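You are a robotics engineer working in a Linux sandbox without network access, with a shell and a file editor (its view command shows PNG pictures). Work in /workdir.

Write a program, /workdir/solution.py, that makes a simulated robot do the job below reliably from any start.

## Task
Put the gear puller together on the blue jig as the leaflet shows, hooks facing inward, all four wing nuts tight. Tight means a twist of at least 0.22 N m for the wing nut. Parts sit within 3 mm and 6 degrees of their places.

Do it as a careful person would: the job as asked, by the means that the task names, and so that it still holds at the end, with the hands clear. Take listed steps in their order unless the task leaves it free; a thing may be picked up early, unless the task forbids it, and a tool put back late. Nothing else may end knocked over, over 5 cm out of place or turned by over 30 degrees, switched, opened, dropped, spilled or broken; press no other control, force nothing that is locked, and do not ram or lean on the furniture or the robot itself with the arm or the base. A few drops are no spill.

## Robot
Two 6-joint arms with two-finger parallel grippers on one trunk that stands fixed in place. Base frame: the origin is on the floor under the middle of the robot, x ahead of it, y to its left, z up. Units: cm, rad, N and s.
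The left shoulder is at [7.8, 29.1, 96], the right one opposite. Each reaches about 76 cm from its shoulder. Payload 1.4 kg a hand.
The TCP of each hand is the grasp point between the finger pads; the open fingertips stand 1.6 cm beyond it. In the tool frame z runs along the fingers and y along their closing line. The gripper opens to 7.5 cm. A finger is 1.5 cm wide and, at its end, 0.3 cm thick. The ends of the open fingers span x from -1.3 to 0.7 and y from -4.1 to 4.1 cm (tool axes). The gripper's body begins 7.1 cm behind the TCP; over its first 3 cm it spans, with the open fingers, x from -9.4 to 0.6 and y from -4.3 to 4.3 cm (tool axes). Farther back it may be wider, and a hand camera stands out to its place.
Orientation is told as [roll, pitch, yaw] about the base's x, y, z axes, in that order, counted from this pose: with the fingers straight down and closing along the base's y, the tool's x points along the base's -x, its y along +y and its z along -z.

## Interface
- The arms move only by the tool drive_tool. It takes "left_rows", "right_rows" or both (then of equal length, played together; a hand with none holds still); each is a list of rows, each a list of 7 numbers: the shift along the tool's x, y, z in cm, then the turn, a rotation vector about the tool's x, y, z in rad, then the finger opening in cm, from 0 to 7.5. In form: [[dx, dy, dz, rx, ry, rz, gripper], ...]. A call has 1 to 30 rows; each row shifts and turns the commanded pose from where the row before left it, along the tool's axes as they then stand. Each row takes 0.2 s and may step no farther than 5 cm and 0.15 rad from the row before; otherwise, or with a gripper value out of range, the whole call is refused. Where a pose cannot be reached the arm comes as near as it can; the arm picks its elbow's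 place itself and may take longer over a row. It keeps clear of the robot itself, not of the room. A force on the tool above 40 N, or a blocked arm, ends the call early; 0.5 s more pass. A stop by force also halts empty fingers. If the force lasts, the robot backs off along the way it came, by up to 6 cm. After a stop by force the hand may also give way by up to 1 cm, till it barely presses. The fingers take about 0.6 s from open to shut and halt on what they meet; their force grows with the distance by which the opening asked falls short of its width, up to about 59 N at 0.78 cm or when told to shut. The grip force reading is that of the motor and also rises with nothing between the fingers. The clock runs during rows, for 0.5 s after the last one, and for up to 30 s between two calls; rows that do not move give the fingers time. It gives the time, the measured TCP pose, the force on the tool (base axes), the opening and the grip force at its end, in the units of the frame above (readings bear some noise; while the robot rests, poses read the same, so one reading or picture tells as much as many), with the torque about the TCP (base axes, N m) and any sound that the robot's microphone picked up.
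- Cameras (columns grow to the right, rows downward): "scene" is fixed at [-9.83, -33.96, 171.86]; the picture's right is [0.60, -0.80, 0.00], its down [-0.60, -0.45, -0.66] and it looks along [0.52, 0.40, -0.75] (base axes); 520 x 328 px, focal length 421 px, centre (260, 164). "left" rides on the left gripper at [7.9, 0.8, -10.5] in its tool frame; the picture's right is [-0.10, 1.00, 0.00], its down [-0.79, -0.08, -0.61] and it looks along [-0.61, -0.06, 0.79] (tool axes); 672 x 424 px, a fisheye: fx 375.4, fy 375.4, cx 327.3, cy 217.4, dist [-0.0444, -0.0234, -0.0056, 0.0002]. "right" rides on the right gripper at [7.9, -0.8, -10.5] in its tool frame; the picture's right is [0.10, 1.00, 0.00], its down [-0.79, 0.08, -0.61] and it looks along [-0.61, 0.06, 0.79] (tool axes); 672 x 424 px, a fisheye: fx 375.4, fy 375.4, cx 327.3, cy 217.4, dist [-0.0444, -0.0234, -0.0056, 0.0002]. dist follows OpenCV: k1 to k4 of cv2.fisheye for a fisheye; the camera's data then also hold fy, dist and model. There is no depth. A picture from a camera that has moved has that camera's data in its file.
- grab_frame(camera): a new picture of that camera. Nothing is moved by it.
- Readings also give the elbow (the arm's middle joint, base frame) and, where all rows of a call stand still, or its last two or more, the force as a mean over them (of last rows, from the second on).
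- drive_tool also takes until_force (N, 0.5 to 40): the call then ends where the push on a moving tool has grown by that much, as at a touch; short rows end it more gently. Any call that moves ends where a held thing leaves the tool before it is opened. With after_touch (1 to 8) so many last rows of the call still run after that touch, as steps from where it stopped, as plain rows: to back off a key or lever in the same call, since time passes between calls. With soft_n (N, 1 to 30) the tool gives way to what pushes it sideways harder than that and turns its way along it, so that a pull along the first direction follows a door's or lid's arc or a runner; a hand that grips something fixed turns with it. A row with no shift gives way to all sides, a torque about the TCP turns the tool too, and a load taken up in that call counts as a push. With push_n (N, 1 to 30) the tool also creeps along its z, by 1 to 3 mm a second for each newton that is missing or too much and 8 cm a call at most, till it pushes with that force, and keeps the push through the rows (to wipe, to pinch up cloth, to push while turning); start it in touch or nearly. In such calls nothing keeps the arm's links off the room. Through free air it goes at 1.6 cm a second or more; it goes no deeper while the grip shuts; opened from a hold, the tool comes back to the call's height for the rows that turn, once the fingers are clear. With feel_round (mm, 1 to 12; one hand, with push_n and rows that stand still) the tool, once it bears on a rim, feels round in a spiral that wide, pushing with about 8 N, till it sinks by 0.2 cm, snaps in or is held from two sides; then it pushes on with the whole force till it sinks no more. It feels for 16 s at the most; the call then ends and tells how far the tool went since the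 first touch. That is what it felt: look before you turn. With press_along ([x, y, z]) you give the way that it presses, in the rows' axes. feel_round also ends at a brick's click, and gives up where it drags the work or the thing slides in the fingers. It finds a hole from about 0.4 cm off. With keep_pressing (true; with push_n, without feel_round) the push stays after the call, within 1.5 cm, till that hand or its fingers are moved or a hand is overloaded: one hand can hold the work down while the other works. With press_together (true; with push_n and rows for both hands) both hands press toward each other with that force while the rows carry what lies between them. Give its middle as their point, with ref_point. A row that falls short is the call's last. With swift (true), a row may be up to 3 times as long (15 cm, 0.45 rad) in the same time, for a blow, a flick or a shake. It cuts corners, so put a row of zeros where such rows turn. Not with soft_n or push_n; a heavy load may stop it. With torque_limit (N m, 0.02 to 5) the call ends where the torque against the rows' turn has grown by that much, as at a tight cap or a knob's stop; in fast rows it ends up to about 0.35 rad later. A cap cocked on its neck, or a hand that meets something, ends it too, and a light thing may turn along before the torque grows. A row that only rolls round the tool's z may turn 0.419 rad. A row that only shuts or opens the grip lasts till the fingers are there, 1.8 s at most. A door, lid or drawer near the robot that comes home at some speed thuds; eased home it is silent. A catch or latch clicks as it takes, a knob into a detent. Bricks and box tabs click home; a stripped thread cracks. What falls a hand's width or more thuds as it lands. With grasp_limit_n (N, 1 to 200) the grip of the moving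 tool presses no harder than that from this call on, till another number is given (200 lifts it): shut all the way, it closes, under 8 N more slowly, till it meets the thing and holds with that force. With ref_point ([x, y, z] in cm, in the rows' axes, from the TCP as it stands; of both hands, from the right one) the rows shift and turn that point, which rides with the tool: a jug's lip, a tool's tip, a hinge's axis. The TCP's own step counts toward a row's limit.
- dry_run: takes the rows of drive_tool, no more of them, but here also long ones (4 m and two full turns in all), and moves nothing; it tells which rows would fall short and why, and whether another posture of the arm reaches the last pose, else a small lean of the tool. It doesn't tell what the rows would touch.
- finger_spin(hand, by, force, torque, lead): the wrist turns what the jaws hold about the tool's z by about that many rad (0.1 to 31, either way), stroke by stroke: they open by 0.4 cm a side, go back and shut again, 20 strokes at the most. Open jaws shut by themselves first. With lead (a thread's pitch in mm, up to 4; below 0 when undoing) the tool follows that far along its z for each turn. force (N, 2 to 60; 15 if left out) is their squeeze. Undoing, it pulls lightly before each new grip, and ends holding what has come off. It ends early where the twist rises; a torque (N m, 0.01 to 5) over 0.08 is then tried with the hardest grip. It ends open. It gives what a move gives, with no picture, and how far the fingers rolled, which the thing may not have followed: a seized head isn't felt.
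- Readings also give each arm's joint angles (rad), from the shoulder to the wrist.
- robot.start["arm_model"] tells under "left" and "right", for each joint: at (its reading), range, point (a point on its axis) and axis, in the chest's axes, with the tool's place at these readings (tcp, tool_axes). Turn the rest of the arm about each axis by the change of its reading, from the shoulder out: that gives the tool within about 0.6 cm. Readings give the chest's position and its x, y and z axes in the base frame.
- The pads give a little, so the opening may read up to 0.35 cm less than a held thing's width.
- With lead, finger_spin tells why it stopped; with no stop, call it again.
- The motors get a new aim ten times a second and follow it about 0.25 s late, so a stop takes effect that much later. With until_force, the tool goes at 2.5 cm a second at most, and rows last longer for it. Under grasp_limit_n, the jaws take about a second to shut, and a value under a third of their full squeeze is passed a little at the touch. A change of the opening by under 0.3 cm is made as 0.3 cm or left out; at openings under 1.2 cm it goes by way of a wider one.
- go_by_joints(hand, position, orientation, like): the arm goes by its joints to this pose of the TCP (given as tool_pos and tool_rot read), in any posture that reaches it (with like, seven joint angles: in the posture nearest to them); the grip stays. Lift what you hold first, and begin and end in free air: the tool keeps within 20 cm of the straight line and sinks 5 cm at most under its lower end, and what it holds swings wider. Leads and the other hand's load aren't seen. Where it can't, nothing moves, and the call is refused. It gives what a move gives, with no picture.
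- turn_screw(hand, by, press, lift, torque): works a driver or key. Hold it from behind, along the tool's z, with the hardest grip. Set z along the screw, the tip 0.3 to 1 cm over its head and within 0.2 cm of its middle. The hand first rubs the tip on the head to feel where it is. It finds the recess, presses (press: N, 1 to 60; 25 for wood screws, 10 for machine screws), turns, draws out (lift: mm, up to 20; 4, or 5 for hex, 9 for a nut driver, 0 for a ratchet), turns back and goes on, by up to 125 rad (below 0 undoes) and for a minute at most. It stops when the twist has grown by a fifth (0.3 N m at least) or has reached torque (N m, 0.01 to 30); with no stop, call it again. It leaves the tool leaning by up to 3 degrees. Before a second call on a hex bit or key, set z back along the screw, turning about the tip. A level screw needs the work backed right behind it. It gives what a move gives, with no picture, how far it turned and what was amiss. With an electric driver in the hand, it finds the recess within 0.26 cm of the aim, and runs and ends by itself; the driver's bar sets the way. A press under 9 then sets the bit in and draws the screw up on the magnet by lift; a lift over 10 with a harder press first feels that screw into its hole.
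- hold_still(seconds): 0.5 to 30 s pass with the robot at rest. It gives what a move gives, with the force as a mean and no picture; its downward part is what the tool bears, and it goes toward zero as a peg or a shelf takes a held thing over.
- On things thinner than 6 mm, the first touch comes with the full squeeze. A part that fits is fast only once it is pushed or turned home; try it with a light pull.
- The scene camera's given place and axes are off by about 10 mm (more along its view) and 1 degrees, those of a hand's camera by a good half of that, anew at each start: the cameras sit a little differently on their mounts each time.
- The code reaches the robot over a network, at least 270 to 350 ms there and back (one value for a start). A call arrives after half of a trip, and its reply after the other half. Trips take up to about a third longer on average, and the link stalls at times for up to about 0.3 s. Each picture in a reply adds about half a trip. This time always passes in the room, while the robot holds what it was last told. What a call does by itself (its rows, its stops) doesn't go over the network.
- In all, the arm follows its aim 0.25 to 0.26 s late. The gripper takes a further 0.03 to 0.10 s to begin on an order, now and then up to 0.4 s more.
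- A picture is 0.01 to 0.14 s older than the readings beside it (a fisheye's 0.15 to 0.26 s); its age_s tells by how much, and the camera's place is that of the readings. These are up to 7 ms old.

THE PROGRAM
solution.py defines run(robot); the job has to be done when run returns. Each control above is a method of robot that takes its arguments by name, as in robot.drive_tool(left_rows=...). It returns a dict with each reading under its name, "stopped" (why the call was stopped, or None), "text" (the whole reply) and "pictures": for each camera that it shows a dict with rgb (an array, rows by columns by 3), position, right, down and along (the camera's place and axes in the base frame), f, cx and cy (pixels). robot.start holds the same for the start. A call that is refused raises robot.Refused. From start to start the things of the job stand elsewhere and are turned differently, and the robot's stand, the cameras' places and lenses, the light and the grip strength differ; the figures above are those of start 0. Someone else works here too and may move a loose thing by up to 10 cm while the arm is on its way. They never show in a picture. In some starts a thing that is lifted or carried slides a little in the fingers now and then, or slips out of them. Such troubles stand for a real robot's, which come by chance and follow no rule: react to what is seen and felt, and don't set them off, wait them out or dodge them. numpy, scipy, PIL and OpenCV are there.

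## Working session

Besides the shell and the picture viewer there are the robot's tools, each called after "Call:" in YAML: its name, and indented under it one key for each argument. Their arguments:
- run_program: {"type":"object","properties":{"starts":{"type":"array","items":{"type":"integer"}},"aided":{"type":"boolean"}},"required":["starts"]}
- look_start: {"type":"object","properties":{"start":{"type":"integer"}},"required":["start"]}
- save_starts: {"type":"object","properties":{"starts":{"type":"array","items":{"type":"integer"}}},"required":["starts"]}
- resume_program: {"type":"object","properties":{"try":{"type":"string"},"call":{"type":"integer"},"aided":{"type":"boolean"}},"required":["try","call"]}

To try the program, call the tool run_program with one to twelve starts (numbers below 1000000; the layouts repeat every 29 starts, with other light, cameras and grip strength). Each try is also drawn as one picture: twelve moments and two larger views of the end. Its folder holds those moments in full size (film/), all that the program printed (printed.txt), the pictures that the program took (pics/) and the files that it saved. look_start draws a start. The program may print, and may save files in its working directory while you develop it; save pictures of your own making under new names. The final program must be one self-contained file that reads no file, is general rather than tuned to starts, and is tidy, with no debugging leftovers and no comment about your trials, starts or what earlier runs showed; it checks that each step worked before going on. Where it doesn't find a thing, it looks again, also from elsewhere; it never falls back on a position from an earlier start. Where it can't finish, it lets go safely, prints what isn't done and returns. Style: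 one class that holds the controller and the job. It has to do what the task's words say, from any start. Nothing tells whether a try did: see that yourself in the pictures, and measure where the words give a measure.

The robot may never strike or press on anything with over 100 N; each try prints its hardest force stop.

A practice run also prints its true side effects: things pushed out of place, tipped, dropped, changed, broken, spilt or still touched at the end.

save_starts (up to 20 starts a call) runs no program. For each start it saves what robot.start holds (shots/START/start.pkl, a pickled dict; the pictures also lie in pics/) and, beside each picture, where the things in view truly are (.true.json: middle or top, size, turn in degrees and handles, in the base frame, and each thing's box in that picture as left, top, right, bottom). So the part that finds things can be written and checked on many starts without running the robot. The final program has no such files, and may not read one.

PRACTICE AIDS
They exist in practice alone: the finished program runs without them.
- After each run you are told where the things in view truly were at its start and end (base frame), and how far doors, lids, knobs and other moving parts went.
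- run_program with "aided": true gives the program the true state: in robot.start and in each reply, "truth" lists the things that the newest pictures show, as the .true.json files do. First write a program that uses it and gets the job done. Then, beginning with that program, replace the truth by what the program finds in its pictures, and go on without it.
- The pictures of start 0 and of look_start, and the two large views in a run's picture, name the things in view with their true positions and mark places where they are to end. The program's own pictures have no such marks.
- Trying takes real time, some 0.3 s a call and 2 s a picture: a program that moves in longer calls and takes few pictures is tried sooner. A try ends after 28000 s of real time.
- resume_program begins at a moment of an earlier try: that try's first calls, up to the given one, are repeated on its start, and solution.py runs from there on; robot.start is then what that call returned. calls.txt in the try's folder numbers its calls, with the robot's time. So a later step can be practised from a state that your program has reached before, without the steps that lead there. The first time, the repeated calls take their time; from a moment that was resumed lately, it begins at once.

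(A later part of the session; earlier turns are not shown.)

Call:
run_program:
  starts: [29,37,42,51,33,32,48,53]
  aided: true

```text
start 29: the program ran to its end; ended at 2739 s after 1484 calls; force stops 0; side effects: none; picture: runs/029_start29/film.png
truly, at the start (base frame, cm): puller yoke middle [57.0, 56.4, 76.6], turned -27.0 degrees; puller jaw middle [37.2, 49.9, 75.5], turned 175.0 degrees; puller jaw middle [25.2, 32.3, 74.6], turned 3.0 degrees; link bolt middle [32.0, 11.3, 76.0], turned 89.0 degrees; puller link middle [53.4, -8.3, 75.9], turned 0.0 degrees; brass washer middle [37.8, -8.3, 75.8], turned -90.0 degrees; link bolt middle [46.2, -2.3, 76.0], turned 155.0 degrees; puller link middle [53.4, -14.1, 75.9], turned 0.0 degrees; brass washer middle [37.8, -14.1, 75.8], turned -90.0 degrees; link bolt middle [66.5, -22.9, 76.0], turned 145.0 degrees; puller link middle [53.4, -19.9, 75.9], turned 0.0 degrees; brass washer middle [37.8, -19.9, 75.8], turned -90.0 degrees; link bolt middle [62.7, -2.7, 76.0], turned -11.0 degrees; puller link middle [53.4, -25.7, 75.9], turned 0.0 degrees; brass washer middle [37.8, -25.7, 75.8], turned -90.0 degrees; wing nut middle [33.5, 27.0, 75.1], turned 146.0 degrees
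truly, at the end (base frame, cm): puller yoke middle [47.0, 18.0, 77.4], turned 0.0 degrees; puller jaw middle [39.7, 10.3, 77.4], turned 179.0 degrees; puller jaw middle [54.1, 10.3, 77.4], turned 0.0 degrees; link bolt middle [51.0, 21.0, 77.6], turned 60.0 degrees; puller link middle [52.9, 18.1, 76.5], turned -58.0 degrees; brass washer middle [54.8, 15.1, 78.6], turned -25.0 degrees; link bolt middle [54.8, 15.1, 77.6], turned 180.0 degrees; brass washer middle [51.0, 21.0, 78.6], turned 66.0 degrees; puller link middle [53.0, 18.1, 78.2], turned 122.0 degrees; brass washer middle [42.3, 44.2, 75.0], turned 8.0 degrees; puller link middle [41.2, 18.1, 78.2], turned 57.0 degrees; brass washer middle [43.0, -10.5, 75.0], turned 157.0 degrees; wing nut middle [33.5, 27.0, 75.1], turned 146.0 degrees; wing nut middle [30.5, 5.2, 75.1], turned -144.0 degrees; wing nut middle [37.7, 67.9, 75.1], turned 43.0 degrees; wing nut middle [33.4, -36.4, 75.1], turned 140.0 degrees
Not finished, because no way was found to bring a washer to its place. Still to be fitted: washer, washer, nut, nut, nut, nut.

start 37: the program ran to its end; ended at 1045 s after 600 calls; force stops 0; side effects: none; picture: runs/029_start37/film.png
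truly, at the start (base frame, cm): puller yoke middle [54.9, 29.6, 76.7], turned 95.0 degrees; puller jaw middle [46.3, 48.5, 75.5], turned -179.0 degrees; puller jaw middle [75.2, 44.0, 75.3], turned 98.0 degrees; link bolt middle [54.7, 14.8, 77.0], turned -121.0 degrees; puller link middle [65.3, -7.0, 75.9], turned 0.0 degrees; brass washer middle [49.7, -7.1, 75.8], turned -90.0 degrees; link bolt middle [38.8, 11.5, 76.0], turned -177.0 degrees; puller link middle [65.3, -12.8, 75.9], turned 0.0 degrees; brass washer middle [49.7, -12.9, 75.8], turned -90.0 degrees; link bolt middle [63.0, -34.9, 76.0], turned 89.0 degrees; puller link middle [65.4, -18.6, 75.9], turned 0.0 degrees; brass washer middle [49.8, -18.7, 75.8], turned -90.0 degrees; link bolt middle [44.2, -1.0, 74.7], turned 114.0 degrees; puller link middle [65.4, -24.4, 75.9], turned 0.0 degrees; brass washer middle [49.8, -24.5, 75.8], turned -90.0 degrees; wing nut middle [40.0, 7.2, 75.1], turned -176.0 degrees
truly, at the end (base frame, cm): puller yoke middle [56.9, 18.0, 77.4], turned -1.0 degrees; puller jaw middle [46.3, 48.5, 75.5], turned -179.0 degrees; puller jaw middle [46.4, 67.3, 74.6], turned 73.0 degrees; puller link middle [65.3, -7.0, 75.9], turned 0.0 degrees; brass washer middle [49.7, -7.1, 75.8], turned -90.0 degrees; link bolt middle [61.0, 21.0, 77.6], turned 180.0 degrees; puller link middle [51.0, 18.0, 76.5], turned 58.0 degrees; brass washer middle [49.7, -12.9, 75.8], turned -90.0 degrees; puller link middle [62.8, 18.0, 76.5], turned 123.0 degrees; brass washer middle [49.8, -18.7, 75.8], turned -90.0 degrees; link bolt middle [49.2, 15.1, 77.6], turned 60.0 degrees; puller link middle [39.2, 17.9, 74.2], turned 90.0 degrees; brass washer middle [49.8, -24.5, 75.8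], turned -90.0 degrees; wing nut middle [40.0, 7.2, 75.1], turned -176.0 degrees; wing nut middle [41.4, -7.4, 76.0], turned -82.0 degrees; wing nut middle [50.9, -36.2, 75.1], turned 74.0 degrees
Not finished, because no jaw is at hand. Still to be fitted: jaw, jaw, link, link, washer, washer, washer, washer, nut, nut, nut, nut.

start 42: the program ran to its end; ended at 2345 s after 1281 calls; force stops 1, the hardest at 40 N; side effects: none; picture: runs/029_start42/film.png
truly, at the start (base frame, cm): puller yoke middle [40.5, 11.9, 76.7], turned -54.0 degrees; puller jaw middle [31.4, 35.7, 75.5], turned 177.0 degrees; puller jaw middle [38.6, 35.3, 75.5], turned -3.0 degrees; link bolt middle [39.0, -47.5, 74.7], turned 4.0 degrees; puller link middle [48.4, -23.3, 75.9], turned 0.0 degrees; brass washer middle [32.8, -23.3, 75.8], turned -90.0 degrees; link bolt middle [32.4, -49.7, 76.0], turned 177.0 degrees; puller link middle [48.4, -29.1, 75.9], turned 0.0 degrees; brass washer middle [32.8, -29.1, 75.8], turned -90.0 degrees; link bolt middle [40.9, -50.2, 76.0], turned -165.0 degrees; puller link middle [48.4, -34.9, 75.9], turned 0.0 degrees; brass washer middle [32.8, -34.9, 75.8], turned -90.0 degrees; link bolt middle [35.7, -55.2, 76.0], turned -6.0 degrees; puller link middle [48.4, -40.7, 75.9], turned 0.0 degrees; brass washer middle [32.8, -40.7, 75.8], turned -90.0 degrees; wing nut middle [23.0, -10.3, 75.1], turned 39.0 degrees
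truly, at the end (base frame, cm): puller yoke middle [42.0, 2.9, 77.4], turned 0.0 degrees; puller jaw middle [34.8, -4.8, 77.4], turned 180.0 degrees; puller jaw middle [49.2, -4.8, 77.4], turned -1.0 degrees; link bolt middle [34.2, 0.1, 77.6], turned 120.0 degrees; puller link middle [36.0, 3.0, 76.5], turned 58.0 degrees; brass washer middle [49.8, 0.1, 78.6], turned -148.0 degrees; link bolt middle [46.0, 5.9, 77.6], turned -120.0 degrees; puller link middle [47.9, 3.0, 76.5], turned 123.0 degrees; brass washer middle [46.0, 6.0, 78.6], turned -136.0 degrees; puller link middle [47.9, 3.0, 78.2], turned 122.0 degrees; brass washer middle [38.0, 5.9, 78.6], turned 147.0 degrees; link bolt middle [38.0, 6.0, 77.6], turned 60.0 degrees; puller link middle [36.1, 3.0, 78.2], turned 57.0 degrees; brass washer middle [34.2, 0.1, 78.6], turned 45.0 degrees; wing nut middle [23.0, -10.3, 75.1], turned 39.0 degrees; wing nut middle [23.5, -19.4, 75.4], turned 97.0 degrees
Not finished, because a nut could not be put in its place. Still to be fitted: nut, nut, nut, nut.

start 51: the program ran to its end; ended at 3683 s after 1959 calls; force stops 0; side effects: none; picture: runs/029_start51/film.png
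truly, at the start (base frame, cm): puller yoke middle [54.0, 40.2, 76.6], turned 84.0 degrees; puller jaw middle [28.5, 31.0, 75.5], turned 177.0 degrees; puller jaw middle [51.4, 6.0, 75.6], turned 75.0 degrees; link bolt middle [54.3, -2.1, 76.0], turned 137.0 degrees; puller link middle [48.4, -28.3, 75.9], turned 0.0 degrees; brass washer middle [32.8, -28.3, 75.8], turned -90.0 degrees; link bolt middle [45.3, -22.7, 76.0], turned -176.0 degrees; puller link middle [48.4, -34.1, 75.9], turned 0.0 degrees; brass washer middle [32.8, -34.1, 75.8], turned -90.0 degrees; link bolt middle [25.3, -21.8, 76.0], turned 66.0 degrees; puller link middle [48.4, -39.9, 75.9], turned 0.0 degrees; brass washer middle [32.8, -39.9, 75.8], turned -90.0 degrees; link bolt middle [29.2, -51.9, 76.0], turned 13.0 degrees; puller link middle [48.4, -45.7, 75.9], turned 0.0 degrees; brass washer middle [32.8, -45.7, 75.8], turned -90.0 degrees; wing nut middle [22.2, -44.9, 75.1], turned 51.0 degrees
truly, at the end (base frame, cm): puller yoke middle [42.0, -2.0, 77.4], turned 0.0 degrees; puller jaw middle [34.8, -9.7, 77.4], turned -179.0 degrees; puller jaw middle [49.1, -9.8, 77.4], turned -1.0 degrees; link bolt middle [49.8, -4.9, 77.6], turned 116.0 degrees; puller link middle [47.9, -1.9, 76.5], turned -58.0 degrees; brass washer middle [49.8, -4.9, 78.6], turned -147.0 degrees; link bolt middle [46.0, 1.0, 77.6], turned -126.0 degrees; puller link middle [36.0, -2.0, 76.5], turned 57.0 degrees; brass washer middle [46.0, 1.0, 78.6], turned 29.0 degrees; link bolt middle [38.0, 1.0, 77.6], turned 61.0 degrees; puller link middle [47.9, -2.0, 78.2], turned -57.0 degrees; brass washer middle [38.1, 1.0, 78.6], turned 45.0 degrees; link bolt middle [34.2, -4.9, 77.6], turned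 120.0 degrees; puller link middle [36.2, -1.9, 78.2], turned 57.0 degrees; brass washer middle [34.2, -4.8, 78.6], turned 46.0 degrees; wing nut middle [46.0, 1.0, 79.8], turned 142.0 degrees
Not finished, because a nut could not be put in its place. Still to be fitted: nut, nut, nut.

start 33: the program ran to its end; ended at 9280 s after 4826 calls; force stops 0; side effects: none; picture: runs/029_start33/film.png
truly, at the start (base frame, cm): puller yoke middle [58.6, 60.7, 76.6], turned -161.0 degrees; puller jaw middle [36.3, 60.2, 75.5], turned -172.0 degrees; puller jaw middle [47.2, 32.7, 75.6], turned -48.0 degrees; link bolt middle [33.4, 12.5, 74.7], turned 95.0 degrees; puller link middle [53.4, 1.7, 75.9], turned 0.0 degrees; brass washer middle [37.8, 1.7, 75.8], turned -90.0 degrees; link bolt middle [66.7, -4.4, 76.0], turned -93.0 degrees; puller link middle [53.4, -4.1, 75.9], turned 0.0 degrees; brass washer middle [37.8, -4.1, 75.8], turned -90.0 degrees; link bolt middle [27.1, 16.0, 76.0], turned -36.0 degrees; puller link middle [53.4, -9.9, 75.9], turned 0.0 degrees; brass washer middle [37.8, -9.9, 75.8], turned -90.0 degrees; link bolt middle [64.7, -22.6, 76.0], turned -176.0 degrees; puller link middle [53.4, -15.7, 75.9], turned 0.0 degrees; brass washer middle [37.8, -15.7, 75.8], turned -90.0 degrees; wing nut middle [56.5, -28.3, 75.1], turned -74.0 degrees
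truly, at the end (base frame, cm): puller yoke middle [47.1, 28.0, 77.4], turned 1.0 degrees; puller jaw middle [39.8, 20.4, 77.4], turned -180.0 degrees; puller jaw middle [54.3, 20.3, 77.4], turned 1.0 degrees; link bolt middle [39.2, 25.2, 77.6], turned 60.0 degrees; puller link middle [52.9, 28.1, 76.5], turned -57.0 degrees; brass washer middle [54.8, 25.1, 78.6], turned 1.0 degrees; link bolt middle [43.0, 31.0, 77.6], turned -60.0 degrees; puller link middle [41.1, 28.1, 76.5], turned 57.0 degrees; brass washer middle [51.0, 31.0, 78.6], turned 3.0 degrees; link bolt middle [54.8, 25.1, 77.6], turned -9.0 degrees; puller link middle [52.9, 28.1, 78.2], turned -57.0 degrees; brass washer middle [43.0, 30.9, 78.6], turned -18.0 degrees; link bolt middle [51.0, 31.0, 77.6], turned -120.0 degrees; puller link middle [41.1, 28.1, 78.2], turned -123.0 degrees; brass washer middle [39.2, 25.2, 78.6], turned -13.0 degrees; wing nut middle [56.5, -28.3, 75.1], turned -74.0 degrees
Not finished, because a nut could not be put in its place. Still to be fitted: nut, nut, nut, nut.

start 32: the program ran to its end; ended at 3317 s after 1855 calls; force stops 0; side effects: none; picture: runs/029_start32/film.png
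truly, at the start (base frame, cm): puller yoke middle [55.5, 47.8, 75.7], turned 96.0 degrees; puller jaw middle [29.9, 34.6, 75.5], turned 178.0 degrees; puller jaw middle [37.2, 34.3, 75.5], turned -2.0 degrees; link bolt middle [25.3, -34.4, 76.0], turned 16.0 degrees; puller link middle [57.1, -19.8, 75.9], turned -3.0 degrees; brass washer middle [41.5, -18.9, 75.8], turned -93.0 degrees; link bolt middle [61.6, -11.2, 76.0], turned -57.0 degrees; puller link middle [56.8, -25.6, 75.9], turned -3.0 degrees; brass washer middle [41.2, -24.7, 75.8], turned -93.0 degrees; link bolt middle [48.7, 7.2, 77.0], turned 98.0 degrees; puller link middle [56.5, -31.4, 75.9], turned -3.0 degrees; brass washer middle [40.9, -30.5, 75.8], turned -93.0 degrees; link bolt middle [67.5, -33.7, 76.0], turned 150.0 degrees; puller link middle [56.1, -37.2, 75.9], turned -3.0 degrees; brass washer middle [40.6, -36.3, 75.8], turned -93.0 degrees; wing nut middle [28.2, -27.5, 75.1], turned 111.0 degrees
truly, at the end (base frame, cm): puller yoke middle [46.9, 8.0, 77.4], turned -1.0 degrees; puller jaw middle [54.1, 0.3, 77.4], turned 0.0 degrees; puller link middle [52.8, 8.1, 76.5], turned 123.0 degrees; brass washer middle [27.7, -13.0, 74.1], turned -93.0 degrees; link bolt middle [51.0, 11.0, 77.6], turned 0.0 degrees; puller link middle [46.9, 24.2, 75.1], turned 170.0 degrees; brass washer middle [41.2, -24.7, 75.8], turned -93.0 degrees; link bolt middle [54.8, 5.1, 77.6], turned 120.0 degrees; puller link middle [52.8, 8.1, 78.2], turned 123.0 degrees; brass washer middle [40.9, -30.5, 75.8], turned -93.0 degrees; brass washer middle [40.6, -36.3, 75.8], turned -93.0 degrees; wing nut middle [28.2, -27.5, 75.1], turned 111.0 degrees; wing nut middle [43.3, -45.4, 75.1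], turned -2.0 degrees; wing nut middle [30.6, -5.5, 75.1], turned 33.0 degrees; yoke board middle [40.8, 34.0, 75.1], turned -92.0 degrees; small parts board middle [47.2, -28.0, 74.8], turned -93.0 degrees
Not finished, because no way was found to bring a link to its place. Still to be fitted: link, washer, washer, washer, washer, nut, nut, nut, nut.

start 48: the program ran to its end; ended at 2933 s after 1587 calls; force stops 0; side effects: none; picture: runs/029_start48/film.png
truly, at the start (base frame, cm): puller yoke middle [28.4, 40.9, 76.1], turned -59.0 degrees; puller jaw middle [30.2, 66.2, 75.5], turned 173.0 degrees; puller jaw middle [54.2, 52.9, 75.5], turned 176.0 degrees; link bolt middle [23.6, 17.5, 76.0], turned -20.0 degrees; puller link middle [48.4, 6.7, 75.9], turned 0.0 degrees; brass washer middle [32.8, 6.7, 75.8], turned -90.0 degrees; link bolt middle [58.7, 37.8, 76.0], turned 108.0 degrees; puller link middle [48.4, 0.9, 75.9], turned 0.0 degrees; brass washer middle [32.8, 0.9, 75.8], turned -90.0 degrees; link bolt middle [29.2, -20.2, 76.0], turned 79.0 degrees; puller link middle [48.4, -4.9, 75.9], turned 0.0 degrees; brass washer middle [32.8, -4.9, 75.8], turned -90.0 degrees; link bolt middle [59.5, -8.6, 76.0], turned 56.0 degrees; puller link middle [48.4, -10.7, 75.9], turned 0.0 degrees; brass washer middle [32.8, -10.7, 75.8], turned -90.0 degrees; wing nut middle [26.8, -16.9, 74.7], turned -172.0 degrees
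truly, at the end (base frame, cm): puller yoke middle [41.9, 33.0, 77.4], turned -1.0 degrees; puller jaw middle [34.7, 25.2, 77.4], turned 179.0 degrees; puller jaw middle [49.1, 25.2, 77.4], turned 0.0 degrees; link bolt middle [46.0, 36.0, 77.6], turned 0.0 degrees; puller link middle [47.8, 33.0, 76.5], turned -57.0 degrees; brass washer middle [49.8, 30.2, 78.6], turned 3.0 degrees; brass washer middle [45.9, 36.0, 78.6], turned 14.0 degrees; puller link middle [47.9, 33.1, 78.2], turned -58.0 degrees; puller link middle [36.1, 33.0, 78.2], turned 57.0 degrees; brass washer middle [24.6, 31.8, 74.1], turned 66.0 degrees; wing nut middle [26.8, -16.9, 74.7], turned -172.0 degrees; wing nut middle [45.3, -20.5, 75.1], turned 117.0 degrees; wing nut middle [24.4, 22.9, 75.1], turned -78.0 degrees; wing nut middle [27.1, -2.7, 76.0], turned -93.0 degrees; yoke board middle [41.0, 64.7, 75.1], turned -97.0 degrees
Not finished, because no washer is at hand. Still to be fitted: washer, nut, nut, nut, nut.

start 53: the program ran to its end; ended at 1684 s after 913 calls; force stops 0; side effects: none; picture: runs/029_start53/film.png
truly, at the start (base frame, cm): puller yoke middle [54.9, 38.4, 76.7], turned -32.0 degrees; puller jaw middle [33.0, 40.2, 75.5], turned -176.0 degrees; puller jaw middle [41.6, 14.2, 75.6], turned -47.0 degrees; link bolt middle [47.0, -2.7, 77.0], turned 96.0 degrees; puller link middle [53.4, -18.3, 75.9], turned 0.0 degrees; brass washer middle [37.8, -18.3, 75.8], turned -90.0 degrees; link bolt middle [24.9, -40.9, 76.0], turned 19.0 degrees; puller link middle [53.4, -24.1, 75.9], turned 0.0 degrees; brass washer middle [37.8, -24.1, 75.8], turned -90.0 degrees; link bolt middle [29.8, -19.8, 76.9], turned -149.0 degrees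; puller link middle [53.4, -29.9, 75.9], turned 0.0 degrees; brass washer middle [37.8, -29.9, 75.8], turned -90.0 degrees; link bolt middle [31.0, -26.6, 76.9], turned 151.0 degrees; puller link middle [53.4, -35.7, 75.9], turned 0.0 degrees; brass washer middle [37.8, -35.7, 75.8], turned -90.0 degrees; wing nut middle [27.5, 6.6, 75.1], turned 168.0 degrees
truly, at the end (base frame, cm): puller yoke middle [46.9, 8.0, 77.4], turned 0.0 degrees; puller jaw middle [39.8, 0.2, 77.4], turned 180.0 degrees; puller jaw middle [54.2, 0.2, 77.4], turned 1.0 degrees; brass washer middle [62.8, 16.1, 74.1], turned -21.0 degrees; puller link middle [52.8, 8.0, 76.5], turned 123.0 degrees; puller link middle [52.8, 8.0, 78.2], turned 123.0 degrees; puller link middle [41.1, 8.0, 78.2], turned 57.0 degrees; wing nut middle [24.9, -22.5, 75.1], turned 115.0 degrees; wing nut middle [39.8, -43.0, 75.1], turned 87.0 degrees; yoke board middle [43.9, 40.8, 75.1], turned -86.0 degrees; small parts board middle [44.0, -27.0, 74.8], turned -90.0 degrees
Not finished, because no way was found to bring a washer to its place. Still to be fitted: washer, nut, nut, nut, nut.
```

```bash
cd /workdir; tail -8 tmp/mem.log; awk 'NR%5==2{print $3}' tmp/mem.log | sort -n | tail -1; for s in 29 37 42 51 33 32 48 53; do echo "== $s"; grep -E '!!' runs/029_start$s/log.txt | sed 's/^[0-9]* //' | cut -c1-90 | sort | uniq -c | sort -rn | head -8; done
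```

```text
  RSS CMD
11:38:25
Mem:            3984         418        3470          13         339        3565
  RSS CMD
23876 /process_api --firecracker-init --addr 0.0.0.0:2024 --max-ws-buffer-size 3
2309
== 29
      2 !! trouble no washer is at hand
      2 !! trouble a washer would not go into its place
      2 !! trouble a washer is not on its seat
      2 !! trouble a bolt would not go into its place
      1 !! trouble no way was found to bring a washer to its place
== 37
      3 !! trouble no jaw is at hand
      1 !! trouble the fingers did not get round a jaw
      1 !! trouble a jaw sits wrongly in the fingers
== 42
     28 !! trouble a pose is out of reach
      9 !! trouble the fingers did not get round a link
      2 !! trouble the arm was stopped
      1 !! trouble a washer is not on its seat
      1 !! 979 drive_tool stopped in row 2 (left hand): the held thing left the tool; the commande
      1 !! 372 drive_tool stopped in row 3 (left hand): the force on the tool passed its limit at 
== 51
     25 !! trouble a nut slipped
      4 !! trouble the fingers did not get round a nut
      1 !! trouble a jaw would not go into its place
      1 !! 983 drive_tool stopped in row 5 (right hand): the held thing left the tool; the command
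      1 !! 979 drive_tool stopped in row 3 (right hand): the torque grew by the amount asked; the 
      1 !! 960 drive_tool stopped in row 7 (right hand): the held thing left the tool; the command
      1 !! 945 drive_tool stopped in row 28 (right hand): the torque grew by the amount asked; the
      1 !! 1947 drive_tool stopped in row 5 (left hand): the held thing left the tool; the command
== 33
     24 !! trouble a nut slipped
      9 !! trouble a pose is out of reach
      2 !! trouble the fingers did not get round a nut
      2 !! trouble no way was found to bring a bolt to its place
      2 !! trouble a nut did not get tight
      1 !! trouble a nut was missed
      1 !! 4814 drive_tool stopped in row 7 (left hand): the held thing left the tool; the command
      1 !! 4797 drive_tool stopped in row 5 (left hand): the held thing left the tool; the command
== 32
      5 !! trouble no way was found to bring a link to its place
      1 !! trouble a link would not go into its place
      1 !! trouble a link slipped
      1 !! trouble a link is not where it was
      1 !! trouble a jaw was missed
      1 !! 590 drive_tool stopped in row 9 (right hand): the arm was blocked; the commanded pose i
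      1 !! 314 drive_tool stopped in row 11 (right hand): the held thing left the tool; the comman
      1 !! 1765 drive_tool stopped in row 10 (right hand): the arm was blocked; the commanded pose
== 48
      3 !! trouble no washer is at hand
      3 !! trouble a jaw would not go into its place
      2 !! trouble a jaw slipped
      2 !! trouble a bolt would not go into its place
      1 !! trouble a washer would not go into its place
      1 !! trouble a washer is not where it was
      1 !! trouble a bolt sits wrongly in the fingers
      1 !! 770 drive_tool stopped in row 5 (left hand): the held thing left the tool; the commande
== 53
      2 !! trouble no way was found to bring a washer to its place
      2 !! trouble a washer is not where it was
      1 !! trouble no washer is at hand
      1 !! trouble a washer sits wrongly in the fingers
      1 !! trouble a link is not where it was
```

```bash
cd /workdir; cat src/f_plan.py; cat dev/pic.py
```

```text
    # ------------------------------------------------------------ planning

    def strain(self, arm, tools):
        """What it costs an arm to stand with its tool at poses; infinite where it can't."""
        joints = postures(arm, tools, 0.1)
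        tilt = np.arcsin(np.clip(-tools[..., 2, 0], -1, 1))
        cost = (4 * (tilt - 0.1) ** 2 + 0.1 * joints[..., 5] ** 2 + 5 * np.maximum(joints[..., 0] - 1, 0)
                + np.interp(joints[..., 2] - STRAIGHT, (0.2, 0.45, 0.7), (9, 1, 0)))
        if np.any(close := np.isfinite(cost) & (tools[..., 0, 3] < 38)):
            cost[close] += np.interp(body_gap(arm, joints[close]), (0.1, 1.5), (5, 0), left=np.nan)
        for tool in (tool for other, tool in self.setbacks if other is arm):
            near = np.linalg.norm(tools[..., :3, 3] - tool[:3, 3], axis=-1) < 4
            cost += 1.5 * (near & (np.sum(tools[..., :3, :3] * tool[:3, :3], (-1, -2)) > 2.9))
        return np.where(np.isnan(cost) | (tools[..., 2, 2] > -0.55), np.inf, cost)

    def crowding(self, tools, widths, openings, cloud):
        """What the want of room costs the hand at poses, while its fingers move between widths and openings."""
        _, first, back = np.unique(np.c_[tools.reshape(-1, 16), widths].round(3) + 0, axis=0, return_index=True, return_inverse=True)
        tools, widths, openings = tools[first], widths[first], openings[first]
        points = hand_points(tools, openings)
        surfaces = self.box_gap(points, HAND[:, 3])
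        cost = np.where(surfaces < 0, np.inf, 2 * np.maximum(1.2 - self.box_gap(points[:, HAND[:, 3] > 0], HAND[HAND[:, 3] > 0, 3]), 0))
        cloud = cloud[cloud[:, 2] > points[surfaces >= 0, :, 2].min(initial=100) - 0.5]
        apart = cKDTree(thin(tools[:, :3, 3], 1.5)).query(cloud)[0]
        cloud = np.vstack([np.zeros(3), cloud[apart < 4.5], thin(cloud[(apart >= 4.5) & (apart < 17)], 0.6)])
        for k in np.array_split(np.flatnonzero(surfaces >= 0), len(tools) // 50 + 1):
            room = hand_gap((cloud - tools[k, None, :3, 3]) @ tools[k, :3, :3], widths[k, None], openings[k, None]).min(1, initial=1)
            cost[k] += np.where(room < 0.02, np.inf, 6 * np.maximum(0.45 - room, 0))
        return cost[back.ravel()]

    def hold_costs(self, part, poses, lift, spare):
        """For each pose of a part, each arm and each grip: what it costs to hold it there and straight above, and to open by spare."""
        grips = grips_of(part.kind)
        tools = np.array(poses)[:, None] @ grips.tools
        costs = np.stack([np.maximum(self.strain(arm, tools), self.strain(arm, frame(Z * lift) @ tools)) for arm in self.arms], 1)
        which, k = np.nonzero(np.isfinite(costs).any(1))
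        if len(k):
            costs[which, :, k] += self.crowding(tools[which, k], grips.widths[k], (grips.widths + spare)[k], self.surroundings([part]))[:, None]
        return costs

    def turning(self, nut, seat, rise):
        """A nut's poses on its bolt, clockwise in steps; for each, each arm and each grip, the cost and how many steps are free."""
        poses = [self.jig.pose @ seat.pose @ level(0, 0, rise, -NOTCH * k) for k in range(round(2 * np.pi / NOTCH))]
        widths = grips_of('nut').widths
        costs = self.hold_costs(nut, poses, 1.5, PAST_WINGS - widths) + np.where(widths < 1, np.inf, 0)
        ahead = np.array([np.roll(costs, -k, 0) for k in range(13)])
        free = np.cumprod(np.isfinite(ahead), 0)
        return poses, np.where(free[0], np.where(free, ahead, 0).sum(0) / np.maximum(free.sum(0), 1), np.inf), free.sum(0) - 1

    def seat_goals(self, part, seat):
        """The poses in which a part may be let go on its seat, and their costs for each arm and grip."""
        if part.kind == 'nut':
            poses, costs, free = self.turning(part, seat, seat.drop)
            goals = [Item(pose=frame(-Z * seat.drop) @ pose, seat=seat, short=seat.drop) for pose in poses]
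            return goals, np.where(free < 3, np.inf, costs + 0.6 * np.maximum(10 - free, 0))
        shorts = (0.3, 0.5, 0.7) if part.kind == 'washer' else (0, 0.25)
        goals = [Item(pose=self.jig.pose @ seat.pose @ alike, seat=seat, short=short) for short in shorts for alike in KINDS[part.kind].alike]
        costs = self.hold_costs(part, [frame(Z * goal.short) @ goal.pose for goal in goals], seat.drop + 0.6, 0.7)
        return goals, costs + np.array([2 * (goal.short - shorts[0]) for goal in goals])[:, None, None]

    def rests(self, part, axes):
        """Free, level places on the table and boards for a part turned so, and what their tightness costs."""
        free = self.top & (ndimage.maximum_filter(self.heights, 3) == ndimage.minimum_filter(self.heights, 3))
        free &= ~inside(self.jig.pose, np.add(JIG_SIZE, 1))
        free[cell_of(self.surroundings([part] + self.fixtures))] = False
        room = ndimage.distance_transform_edt(free) * CELL
        points = (thin(part.shape.cloud, 0.7) - KINDS[part.kind].middle) @ axes.T
        places = CELLS[::6, ::6][room[::6, ::6] > 1.5]
        room = room[cell_of(places[:, None] + points[:, :2])].min(1)
        places, room = places[room > 1.1], room[room > 1.1]
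        poses = np.tile(frame(axes=axes) @ frame(np.negative(KINDS[part.kind].middle)), (len(places), 1, 1))
        poses[:, :2, 3] += places
        poses[:, 2, 3] = self.heights[cell_of(places)] - (part.shape.cloud @ axes[2]).min()
        return poses, 0.6 * np.maximum(4 - room, 0)

    def rest_goals(self, part, leans, before, after=None):
        """The best free places for a part, given the costs of each arm and grip on the way there and on from there."""
        grips, ranked = grips_of(part.kind), []
        period = 2 * np.pi / max(len([alike for alike in KINDS[part.kind].alike if alike[2, 2] > 0]), 1)
        for lean, price in leans:
            k = np.flatnonzero(over_ground(part.kind, lean) & np.isfinite(before if after is None else np.minimum(before, after)).any(0))
            for yaw in np.arange(0, period if abs(lean[2, 2]) > 0.999 else 2 * np.pi, np.pi / 6) if len(k) else ():
                poses, tight = self.rests(part, turn(Z * yaw) @ lean)
                for pose, cost in zip(poses, tight + price):
                    ranked.append((cost, pose, k))
        ranked = [ranked[k] for k in self.chance.permutation(len(ranked))[:700]]
        for number, (cost, pose, k) in enumerate(ranked):
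            strain = np.array([self.strain(arm, pose @ grips.tools[k]) for arm in self.arms])
            onward = 0 if after is None else min((0.5 * strain + after[:, k]).min(), 40)
            ranked[number] = (cost + (before[:, k] + 0.5 * strain).min() + onward, cost, pose)
        ranked = sorted((entry for entry in ranked if np.isfinite(entry[0])), key=lambda entry: entry[0])[:6]
        goals = [Item(pose=pose, seat=None) for _, _, pose in ranked]
        if not goals:
            return [], np.full((0, *before.shape), np.inf)
        costs = 0.5 * self.hold_costs(part, [goal.pose for goal in goals], 2, 1.0)
        onward = 0 if after is None else np.minimum((costs + after).min((1, 2)), 40)
        return goals, costs + (onward + np.array([cost for _, cost, _ in ranked]))[:, None, None]

    def best_move(self, part, before, goals, costs):
        total, grips = before + costs, grips_of(part.kind)
        if not np.isfinite(total).any():
            return Item(cost=np.inf)
        goal, arm, k = np.unravel_index(total.argmin(), total.shape)
        return Item(part=part, arm=self.arms[arm], tool=grips.tools[k], width=grips.widths[k], cost=total.min(), arrived=False, **vars(goals[goal]))

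    def plan(self, part, goals, costs, direct=True):
        """The next move of a part on its way to one of the goals: there, or to a place where it is gripped anew."""
        kind, grips = KINDS[part.kind], grips_of(part.kind)
        before = grips.costs + 0.5 * self.hold_costs(part, [part.pose], 2, 1.2)[0]
        moves = [self.best_move(part, before, goals, costs) if direct else Item(cost=np.inf)]
        if moves[0].cost > DETOUR + 3 and np.isfinite(before).any():
            rest = max(kind.rests, key=lambda rest: rest[2] @ part.pose[2, :3])
            after = grips.costs + costs.min(0)
            if kind.topple and rest is not STANDING:
                leans = [(turn(unit(rotvec(rest)) * kind.topple * share), 4 * share) for share in (0.3, 0.65, 1)]
                moves.append(self.best_move(part, before, *self.rest_goals(part, leans, before)))
                lying = np.where(over_ground(part.kind, rest), grips.costs, np.full((2, 1), np.inf))
                after = lying + self.rest_goals(part, leans, lying)[1].min(0, initial=np.inf)
            if len(moves) < 2 or np.isinf(moves[1].cost):
                moves.append(self.best_move(part, before, *self.rest_goals(part, [(rest, 0)], before, after)))
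            moves[-1].cost += DETOUR
        return min(moves, key=lambda move: move.cost)

    def in_the_way(self, seats, margin):
        """The loose parts that lie over or near seats."""
        tree = cKDTree(np.vstack([carry(self.jig.pose @ seat.pose, KINDS[seat.kind].shape.cloud)[:, :2] for seat in seats]))
        return [part for part in self.parts if part.seat is None and tree.query(carry(part.pose, part.shape.cloud)[:, :2])[0].min() < margin]

    def suits(self, part, seat):
        """Whether a part is free to go on a seat: a jaw has to lie on the right side for it."""
        return part.seat is None and part.kind == seat.kind and (part.kind != 'jaw' or part.pose[2, 2] * seat.pose[2, 2] > 0)

    def aside(self, part):
        seat = next(seat for seat in self.seats + [None] if seat is None or seat.part is None and self.suits(part, seat))
        if seat is None:
            raise Failed('a jaw lies on its wrong side')
        return self.plan(part, *self.seat_goals(part, seat), direct=False)

    def next_move(self, seat):
        """The next move toward filling a seat: what lies in the way is cleared first."""
        blocking = self.in_the_way([seat], 1.0)
        for part in sorted(self.in_the_way([other for other in self.seats if other.part is None], 1.6), key=lambda part: -KINDS[part.kind].mass):
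            if (part.kind != seat.kind or part in blocking[1:]) and np.isfinite((move := self.aside(part)).cost):
                return move
        parts = [part for part in blocking if self.suits(part, seat)] or [part for part in self.parts if self.suits(part, seat)]
        if not parts:
            raise Failed(f'no {seat.kind} is at hand')
        goals, costs = self.seat_goals(parts[0], seat)
        moves = []
        for part in sorted(parts, key=lambda part: np.linalg.norm(part.pose[:3, 3] - goals[0].pose[:3, 3]) + 30 * (part.pose[2, 2] < 0.5)):
            if not moves or min(move.cost for move in moves) > 3:
                moves.append(self.plan(part, goals, costs))
        best = min(moves, key=lambda move: move.cost)
        if np.isfinite(best.cost) and np.isfinite(costs).any():
            return best
        places = np.array([part.pose[:3, 3] for part in parts] + [goals[0].pose[:3, 3]])
        for other in self.parts:
            if other.seat is None and other not in parts and cKDTree(places).query(carry(other.pose, other.shape.cloud))[0].min() < 6:
                if np.isfinite((move := self.aside(other)).cost):
                    return move
        raise Failed(f'no way was found to bring a {seat.kind} to its place')
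"""pic.py RUN call[,call..] [w] [scale] [overlay] : crops round the fingertips"""
exec(open('/workdir/dev/lib.py').read())
import os
w=int(sys.argv[2]) if len(sys.argv)>2 else 160; sc=int(sys.argv[3]) if len(sys.argv)>3 else 3; ov=len(sys.argv)>4
ims=[];tags=[];D={}
for spec in sys.argv[1].split(','):
    if ':' in spec: run,spec=spec.split(':')
    if run not in D: D[run]=loadrun(run)
    e=min(D[run]['pics'],key=lambda e:abs(e['n']-int(spec))); v=viewof(e)
    v.raw=(255*(v.raw/255)**0.7).astype(np.uint8)
    A=make_arm(e['h'],pickle.load(open('/workdir/shots/0/start.pkl','rb'))); A.error=e['error']; T=tool_at(A,e['q'])
    th=[(KINDS[k].shape,p if g is None else T@g) for k,p,g,s in e['parts']]
    im=draw(v,(th if sys.argv[4]=='all' else [(KINDS[t.kind].shape,e['jig']@t.pose) for t in seats() if t.kind in sys.argv[4].split(',')]) if ov else [],th if ov and sys.argv[4]=='all' else [],sc)
    x=int(np.clip(int(os.environ.get("CX",335))-w/2,0,672-w)); h=min(424,w*4//5); y=int(np.clip(int(os.environ.get('CY',215))-h/2,0,424-h))
    ims.append(cv2.rotate(im[y*sc:(y+h)*sc,x*sc:(x+w)*sc],cv2.ROTATE_180)); tags.append(f"{run} #{e['n']} {e.get('tag','')}")
mont(ims,'/workdir/tmp/a.png',max(1,1400//(w*sc)),1,tags)
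```

```bash
cd /workdir; pkill -f 'free -m'; for s in 29 37 42 51 33 32 48 53; do echo $s $(stat -c %y runs/029_start$s/log.txt | cut -c12-19) $(ls -l --time-style=full-iso runs/029_start$s/state_s0.pkl | awk '{print $7}' | cut -c1-8) $(tail -1 runs/029_start$s/log.txt); done; grep -vE 'identify|review|jig' runs/029_start51/log.txt | awk '$1>=835 && $1<=1060' | cut -c1-220
```

```text
29 08:00:19 07:25:55 END 2738.5 cpu 196.23671848
37 07:36:19 07:25:35 END 1044.8 cpu 125.099883444
42 07:53:07 07:25:54 END 2344.5 cpu 169.320075975
51 08:31:17 07:26:03 END 3683.0 cpu 153.026681305
33 11:33:40 07:25:52 END 9279.8 cpu 492.259534884
32 08:02:25 07:26:01 END 3316.8 cpu 361.704529862
48 08:00:37 07:25:25 END 2933.2 cpu 188.637524837
53 07:43:21 07:26:02 END 1683.9 cpu 127.630313701
835 tap [  0.5   1.0   7.9 |  0.2   1.3   0.0]
836 tap [ -1.7   2.8   7.5 |  0.1   1.5   0.3]
837 twisted [  1.8  -1.9   6.5 |  2.9  -0.9 -179.2]
839 wobble 0.03
843 nut 0.71 [  0.1   0.2   8.3 | -0.1   0.1 -16.3] off [ -0.9   0.4  -0.2 | -0.3   1.9  -1.7]
843 stroke 0 right 12 1.88 1.30 15.07
845 swung 0.56 [ -0.7   0.0   1.1 |  0.3  -0.1  -0.4]
846 shut 1.88 1.78 31.20
847 twisted True 0.10 [0.1, -0.02, 0.11] [ -1.3   2.2  -1.0 | -0.6   1.0 -179.3]
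850 nut 0.75 [  0.1   0.2   7.6 |  0.4   0.1 164.8] off [ -1.4   1.0  -0.8 |  0.7   0.2   0.3]
850 stroke 1 right 12 1.88 1.30 15.19
852 swung 0.70 [ -1.2  -0.4   1.4 |  0.2  -0.3   0.7]
853 shut 1.88 1.78 30.20
854 twisted True 0.12 [0.09, -0.02, 0.11] [  0.0  -1.6  -1.2 | -0.9   0.2 -179.5]
857 nut 0.74 [  0.0   0.1   6.9 | -0.0   0.1 -14.2] off [  0.6  -0.2  -0.8 |  0.1  -0.3   0.4]
857 stroke 2 right 12 1.88 1.30 14.96
861 swung 1.31 [ -1.5  -2.1  -1.6 |  0.5   0.3  -0.2]
862 shut 1.88 1.78 30.90
863 twisted True 0.11 [0.06, -0.01, 0.07] [ -3.1   1.7  -0.7 | -1.4   1.1 -179.2]
867 nut 0.73 [ -0.1   0.1   6.2 |  0.2   0.0 167.1] off [ -2.4   1.6  -1.1 |  0.4   1.0   0.5]
867 stroke 3 right 12 1.88 1.30 14.96
869 swung 0.95 [  0.7  -2.0  -0.2 |  0.3   0.8  -0.0]
870 shut 1.88 1.76 30.90
871 twisted True 0.08 [0.06, 0.0, 0.11] [ -2.2   0.3  -0.9 | -0.8   0.2 -179.4]
874 nut 0.73 [ -0.0   0.0   5.4 | -0.0   0.2 -12.1] off [  1.8  -0.4  -0.3 | -0.0  -0.4   0.0]
874 stroke 4 right 12 1.88 1.30 15.09
878 swung 1.63 [ -0.5  -0.8   2.7 |  0.4  -0.8  -0.2]
879 shut 1.88 1.78 30.60
880 twisted True 0.06 [0.05, 0.02, 0.09] [ -1.2  -0.5  -0.8 | -0.7   0.9 -179.7]
883 nut 0.73 [ -0.0   0.0   4.5 |  0.4  -0.0 168.5] off [ -0.5  -0.6  -0.6 |  0.5   0.2   0.4]
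883 stroke 5 right 12 1.88 1.30 15.14
886 swung 0.59 [ -1.2  -0.7  -0.6 |  0.0   0.7  -0.0]
887 shut 1.88 1.78 30.50
888 twisted True 0.06 [0.05, -0.02, 0.1] [ -0.6  -0.0  -1.4 | -0.2   0.9 -179.7]
892 nut 0.72 [ -0.1  -0.1   3.8 |  0.1   0.2 -11.1] off [ -0.0  -0.2  -0.4 | -0.5   0.1   0.1]
892 stroke 6 right 12 1.88 1.30 15.19
896 swung 1.21 [ -1.5  -0.3  -1.5 | -0.2   0.8   0.7]
897 shut 1.88 1.76 30.70
898 twisted True 0.09 [0.04, 0.02, 0.08] [ -2.5   0.8  -1.1 | -1.2   0.2 -179.3]
901 nut 0.74 [ -0.0   0.0   3.2 |  0.3  -0.1 170.1] off [ -1.8   0.3  -0.5 | -0.2   0.4   0.5]
901 stroke 7 right 12 1.88 1.30 15.21
903 swung 0.59 [  0.1  -1.4  -0.3 |  0.5  -0.3  -0.1]
904 shut 1.88 1.78 30.80
905 twisted True 0.08 [0.12, -0.04, 0.07] [ -3.4   0.8  -1.4 | -1.8   0.7 -179.4]
908 nut 0.78 [  0.0   0.1   2.3 | -0.0   0.2  -8.8] off [  2.2   0.2  -0.7 | -0.2  -0.8   0.6]
908 stroke 8 right 12 1.88 1.30 15.12
912 swung 3.29 [ -1.9   3.6   5.6 | -0.8  -0.0   0.5]
912 !! trouble the fingers did not get round a nut
920 nut 0.73 [  0.3  -0.2   1.8 |  0.1   0.2  -9.0] off [  0.5  -1.7  -1.8 |  0.1   0.1  -0.4]
922 nut 0.69 [  0.0  -0.1   2.2 |  0.1   0.0  -8.8] off [ -0.3   0.0   0.4 | -0.1  -0.1   0.2]
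922 stroke 0 right 12 1.88 1.30 14.88
926 swung 0.94 [  0.8   1.4  -1.1 | -0.7   0.4   0.3]
927 shut 1.88 1.78 31.10
929 twisted True 0.10 [0.08, 0.0, 0.07] [ -1.1  -1.9  -1.3 | -1.0   0.1 -179.6]
932 nut 0.67 [ -0.0  -0.1   1.5 |  0.2  -0.1 170.9] off [ -0.7  -0.6   0.3 | -0.2   0.7  -0.7]
932 stroke 1 right 12 1.88 1.30 14.95
934 swung 0.74 [  1.3   1.1   0.8 | -0.3  -0.5   0.1]
935 shut 1.88 1.76 30.00
937 twisted True 0.08 [0.06, 0.03, 0.07] [ -2.2  -0.4  -1.5 | -1.3   0.4 -179.6]
940 nut 0.71 [ -0.0   0.1   0.7 |  0.0   0.1  -7.2] off [  1.3   0.3  -0.3 | -0.0  -0.8   1.4]
940 stroke 2 right 12 1.88 2.30 20.13
943 swung 0.61 [ -0.8  -0.6   1.1 | -0.3   0.2   0.2]
944 shut 1.88 1.78 30.20
946 twisted False -0.15 [-0.03, -0.07, 0.09] [ -1.2  -0.9  -0.5 | -0.8  -0.9 -134.9]
947 proof 0.36 [-0.06, -0.15, 0.41] [ -1.2  -1.0  -0.6 | -1.4  -1.2 -138.0]
948 proof 0.38 [-0.05, -0.22, 0.46] [ -2.0  -0.4  -0.9 | -1.8  -2.0 -140.9]
949 proof 0.41 [0.11, -0.3, 0.47] [ -1.8  -0.9  -0.7 | -2.1  -2.3 -143.7]
950 proof 0.41 [-0.03, -0.21, 0.53] [ -2.6  -0.2  -0.7 | -2.5  -3.0 -146.4]
954 nut 0.67 [ -0.1  -0.0   0.1 |  0.0  -0.1 -158.4] off [ -1.8   2.1  -1.0 | -2.1   2.0  -4.9]
954 stroke 3 right 12 4.28 2.50 9.80
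958 swung 1.14 [ -0.4  -0.9  -1.7 | -0.0  -0.4  -0.0]
959 shut 4.28 4.27 30.90
961 !! trouble a nut slipped
969 nut 0.76 [  0.4  -0.1  -0.1 | -0.3   0.2 -155.5] off [  1.0   0.0  -1.5 | -0.4  -0.3   2.9]
971 nut 0.71 [ -0.0  -0.1   0.5 | -0.0   0.0 -155.3] off [  0.3  -0.2   0.6 |  0.1   0.2   0.3]
971 stroke 0 right 12 4.28 2.50 14.97
977 swung 1.38 [  1.3  -0.3   1.8 | -0.0   0.4  -0.1]
978 shut 4.28 4.27 31.30
980 twisted False -0.14 [-0.04, -0.06, -0.02] [ -0.6   1.6  -0.4 |  0.2  -0.1  -4.4]
981 proof 0.25 [0.03, 0.11, 0.31] [ -0.7   3.1  -0.7 |  0.4  -0.2  -8.1]
982 proof 0.20 [0.04, 0.02, 0.24] [ -0.6   3.7  -1.2 |  0.6  -0.1 -12.2]
984 !! trouble a nut slipped
992 nut 0.76 [  0.2  -0.2   0.1 | -0.1   0.1 -151.4] off [  1.0   1.4  -1.0 | -0.2  -0.3   3.9]
994 nut 0.75 [ -0.0  -0.1   0.6 | -0.0   0.0 -151.4] off [  0.2  -0.2   0.5 |  0.1   0.1   0.0]
994 stroke 0 right 12 4.28 2.50 14.98
1000 swung 1.83 [ -0.4   0.3  -2.7 | -0.3   0.1  -1.3]
1001 shut 4.28 4.27 30.80
1003 twisted False -0.10 [0.01, -0.01, 0.03] [ -0.1   0.4  -0.3 |  0.2  -0.2  -4.6]
1004 proof 0.34 [0.05, 0.08, 0.4] [  0.1   0.6  -0.7 |  0.5  -0.4  -8.0]
1005 proof 0.26 [-0.03, 0.08, 0.36] [ -0.4   1.6  -0.9 |  0.5  -0.4 -11.6]
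1006 proof 0.20 [0.02, 0.04, 0.26] [  0.4   0.8  -1.3 |  0.6  -0.6 -15.9]
1007 proof 0.09 [0.03, 0.06, 0.12] [  0.4   1.0  -1.7 |  0.7  -0.7 -20.6]
1010 nut 0.72 [  0.4   0.0  -0.5 | -0.2   0.3 -156.2] off [  0.6   2.4   0.3 |  0.0  -1.2  15.9]
1010 stroke 1 right 12 4.28 2.50 15.01
1011 swung 0.74 [ -0.2  -1.6   0.1 |  0.7   0.2   1.0]
1012 shut 4.28 4.27 31.00
1014 twisted False -0.05 [0.02, -0.08, -0.02] [  0.1   0.5  -0.4 |  0.4  -0.0  -5.7]
1015 proof 0.14 [0.03, 0.04, 0.21] [  0.2   1.1  -0.7 |  0.6  -0.0 -10.1]
1017 !! trouble a nut slipped
1025 nut 0.76 [  0.2  -0.1   0.0 | -0.2   0.1 -148.4] off [  0.7   0.8  -1.5 | -0.1  -0.4   7.8]
1027 nut 0.72 [ -0.0  -0.1   0.6 |  0.0   0.0 -148.5] off [  0.2  -0.1   0.6 |  0.1   0.1  -0.0]
1027 stroke 0 right 12 4.28 2.50 14.92
1030 swung 0.62 [ -1.5   0.0   0.1 | -0.2   0.0  -0.1]
1031 shut 4.28 4.27 31.30
1033 twisted False -0.17 [0.02, -0.06, 0.01] [  0.5   0.1  -0.2 |  0.3  -0.3  -8.0]
1034 proof 0.38 [-0.01, 0.05, 0.42] [  0.8   0.3  -0.7 |  0.5  -0.3 -11.1]
1035 proof 0.31 [-0.03, 0.12, 0.35] [  0.9   1.2  -0.8 |  0.7  -0.3 -14.7]
1036 proof 0.20 [0.04, 0.04, 0.28] [  0.2   2.8  -0.9 |  1.1  -0.4 -18.7]
1037 proof 0.07 [0.09, -0.04, 0.17] [  0.4   3.4  -1.3 |  1.3  -0.3 -23.6]
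1040 nut 0.68 [  0.2  -0.0  -0.4 | -0.1   0.2 -149.9] off [  1.1   4.6  -0.2 |  0.7  -1.2  22.1]
1040 stroke 1 right 12 4.28 2.50 14.87
1042 swung 0.77 [ -1.6   0.3   1.4 |  0.4   0.1  -0.4]
1043 shut 4.28 4.27 31.40
1045 twisted False -0.17 [0.01, -0.07, -0.03] [  1.2  -0.7  -0.3 |  0.2  -0.2  -8.6]
1046 proof 0.29 [-0.03, 0.04, 0.37] [  1.1   0.1  -0.5 |  0.6  -0.3 -12.2]
1047 proof 0.26 [0.03, 0.05, 0.22] [  0.4   1.1  -0.9 |  0.5  -0.3 -15.9]
1048 proof 0.10 [0.09, 0.05, 0.16] [  1.4   0.8  -1.2 |  0.8  -0.1 -20.8]
1050 !! trouble a nut slipped
1058 nut 0.76 [  0.2  -0.2   0.1 | -0.1   0.2 -150.7] off [  0.8   1.6  -1.3 | -0.3  -0.4  -0.7]
1060 nut 0.74 [ -0.0  -0.1   0.5 |  0.0   0.0 -150.8] off [  0.2  -0.2   0.4 |  0.1   0.1  -0.1]
1060 stroke 0 right 12 4.28 2.50 14.97
```

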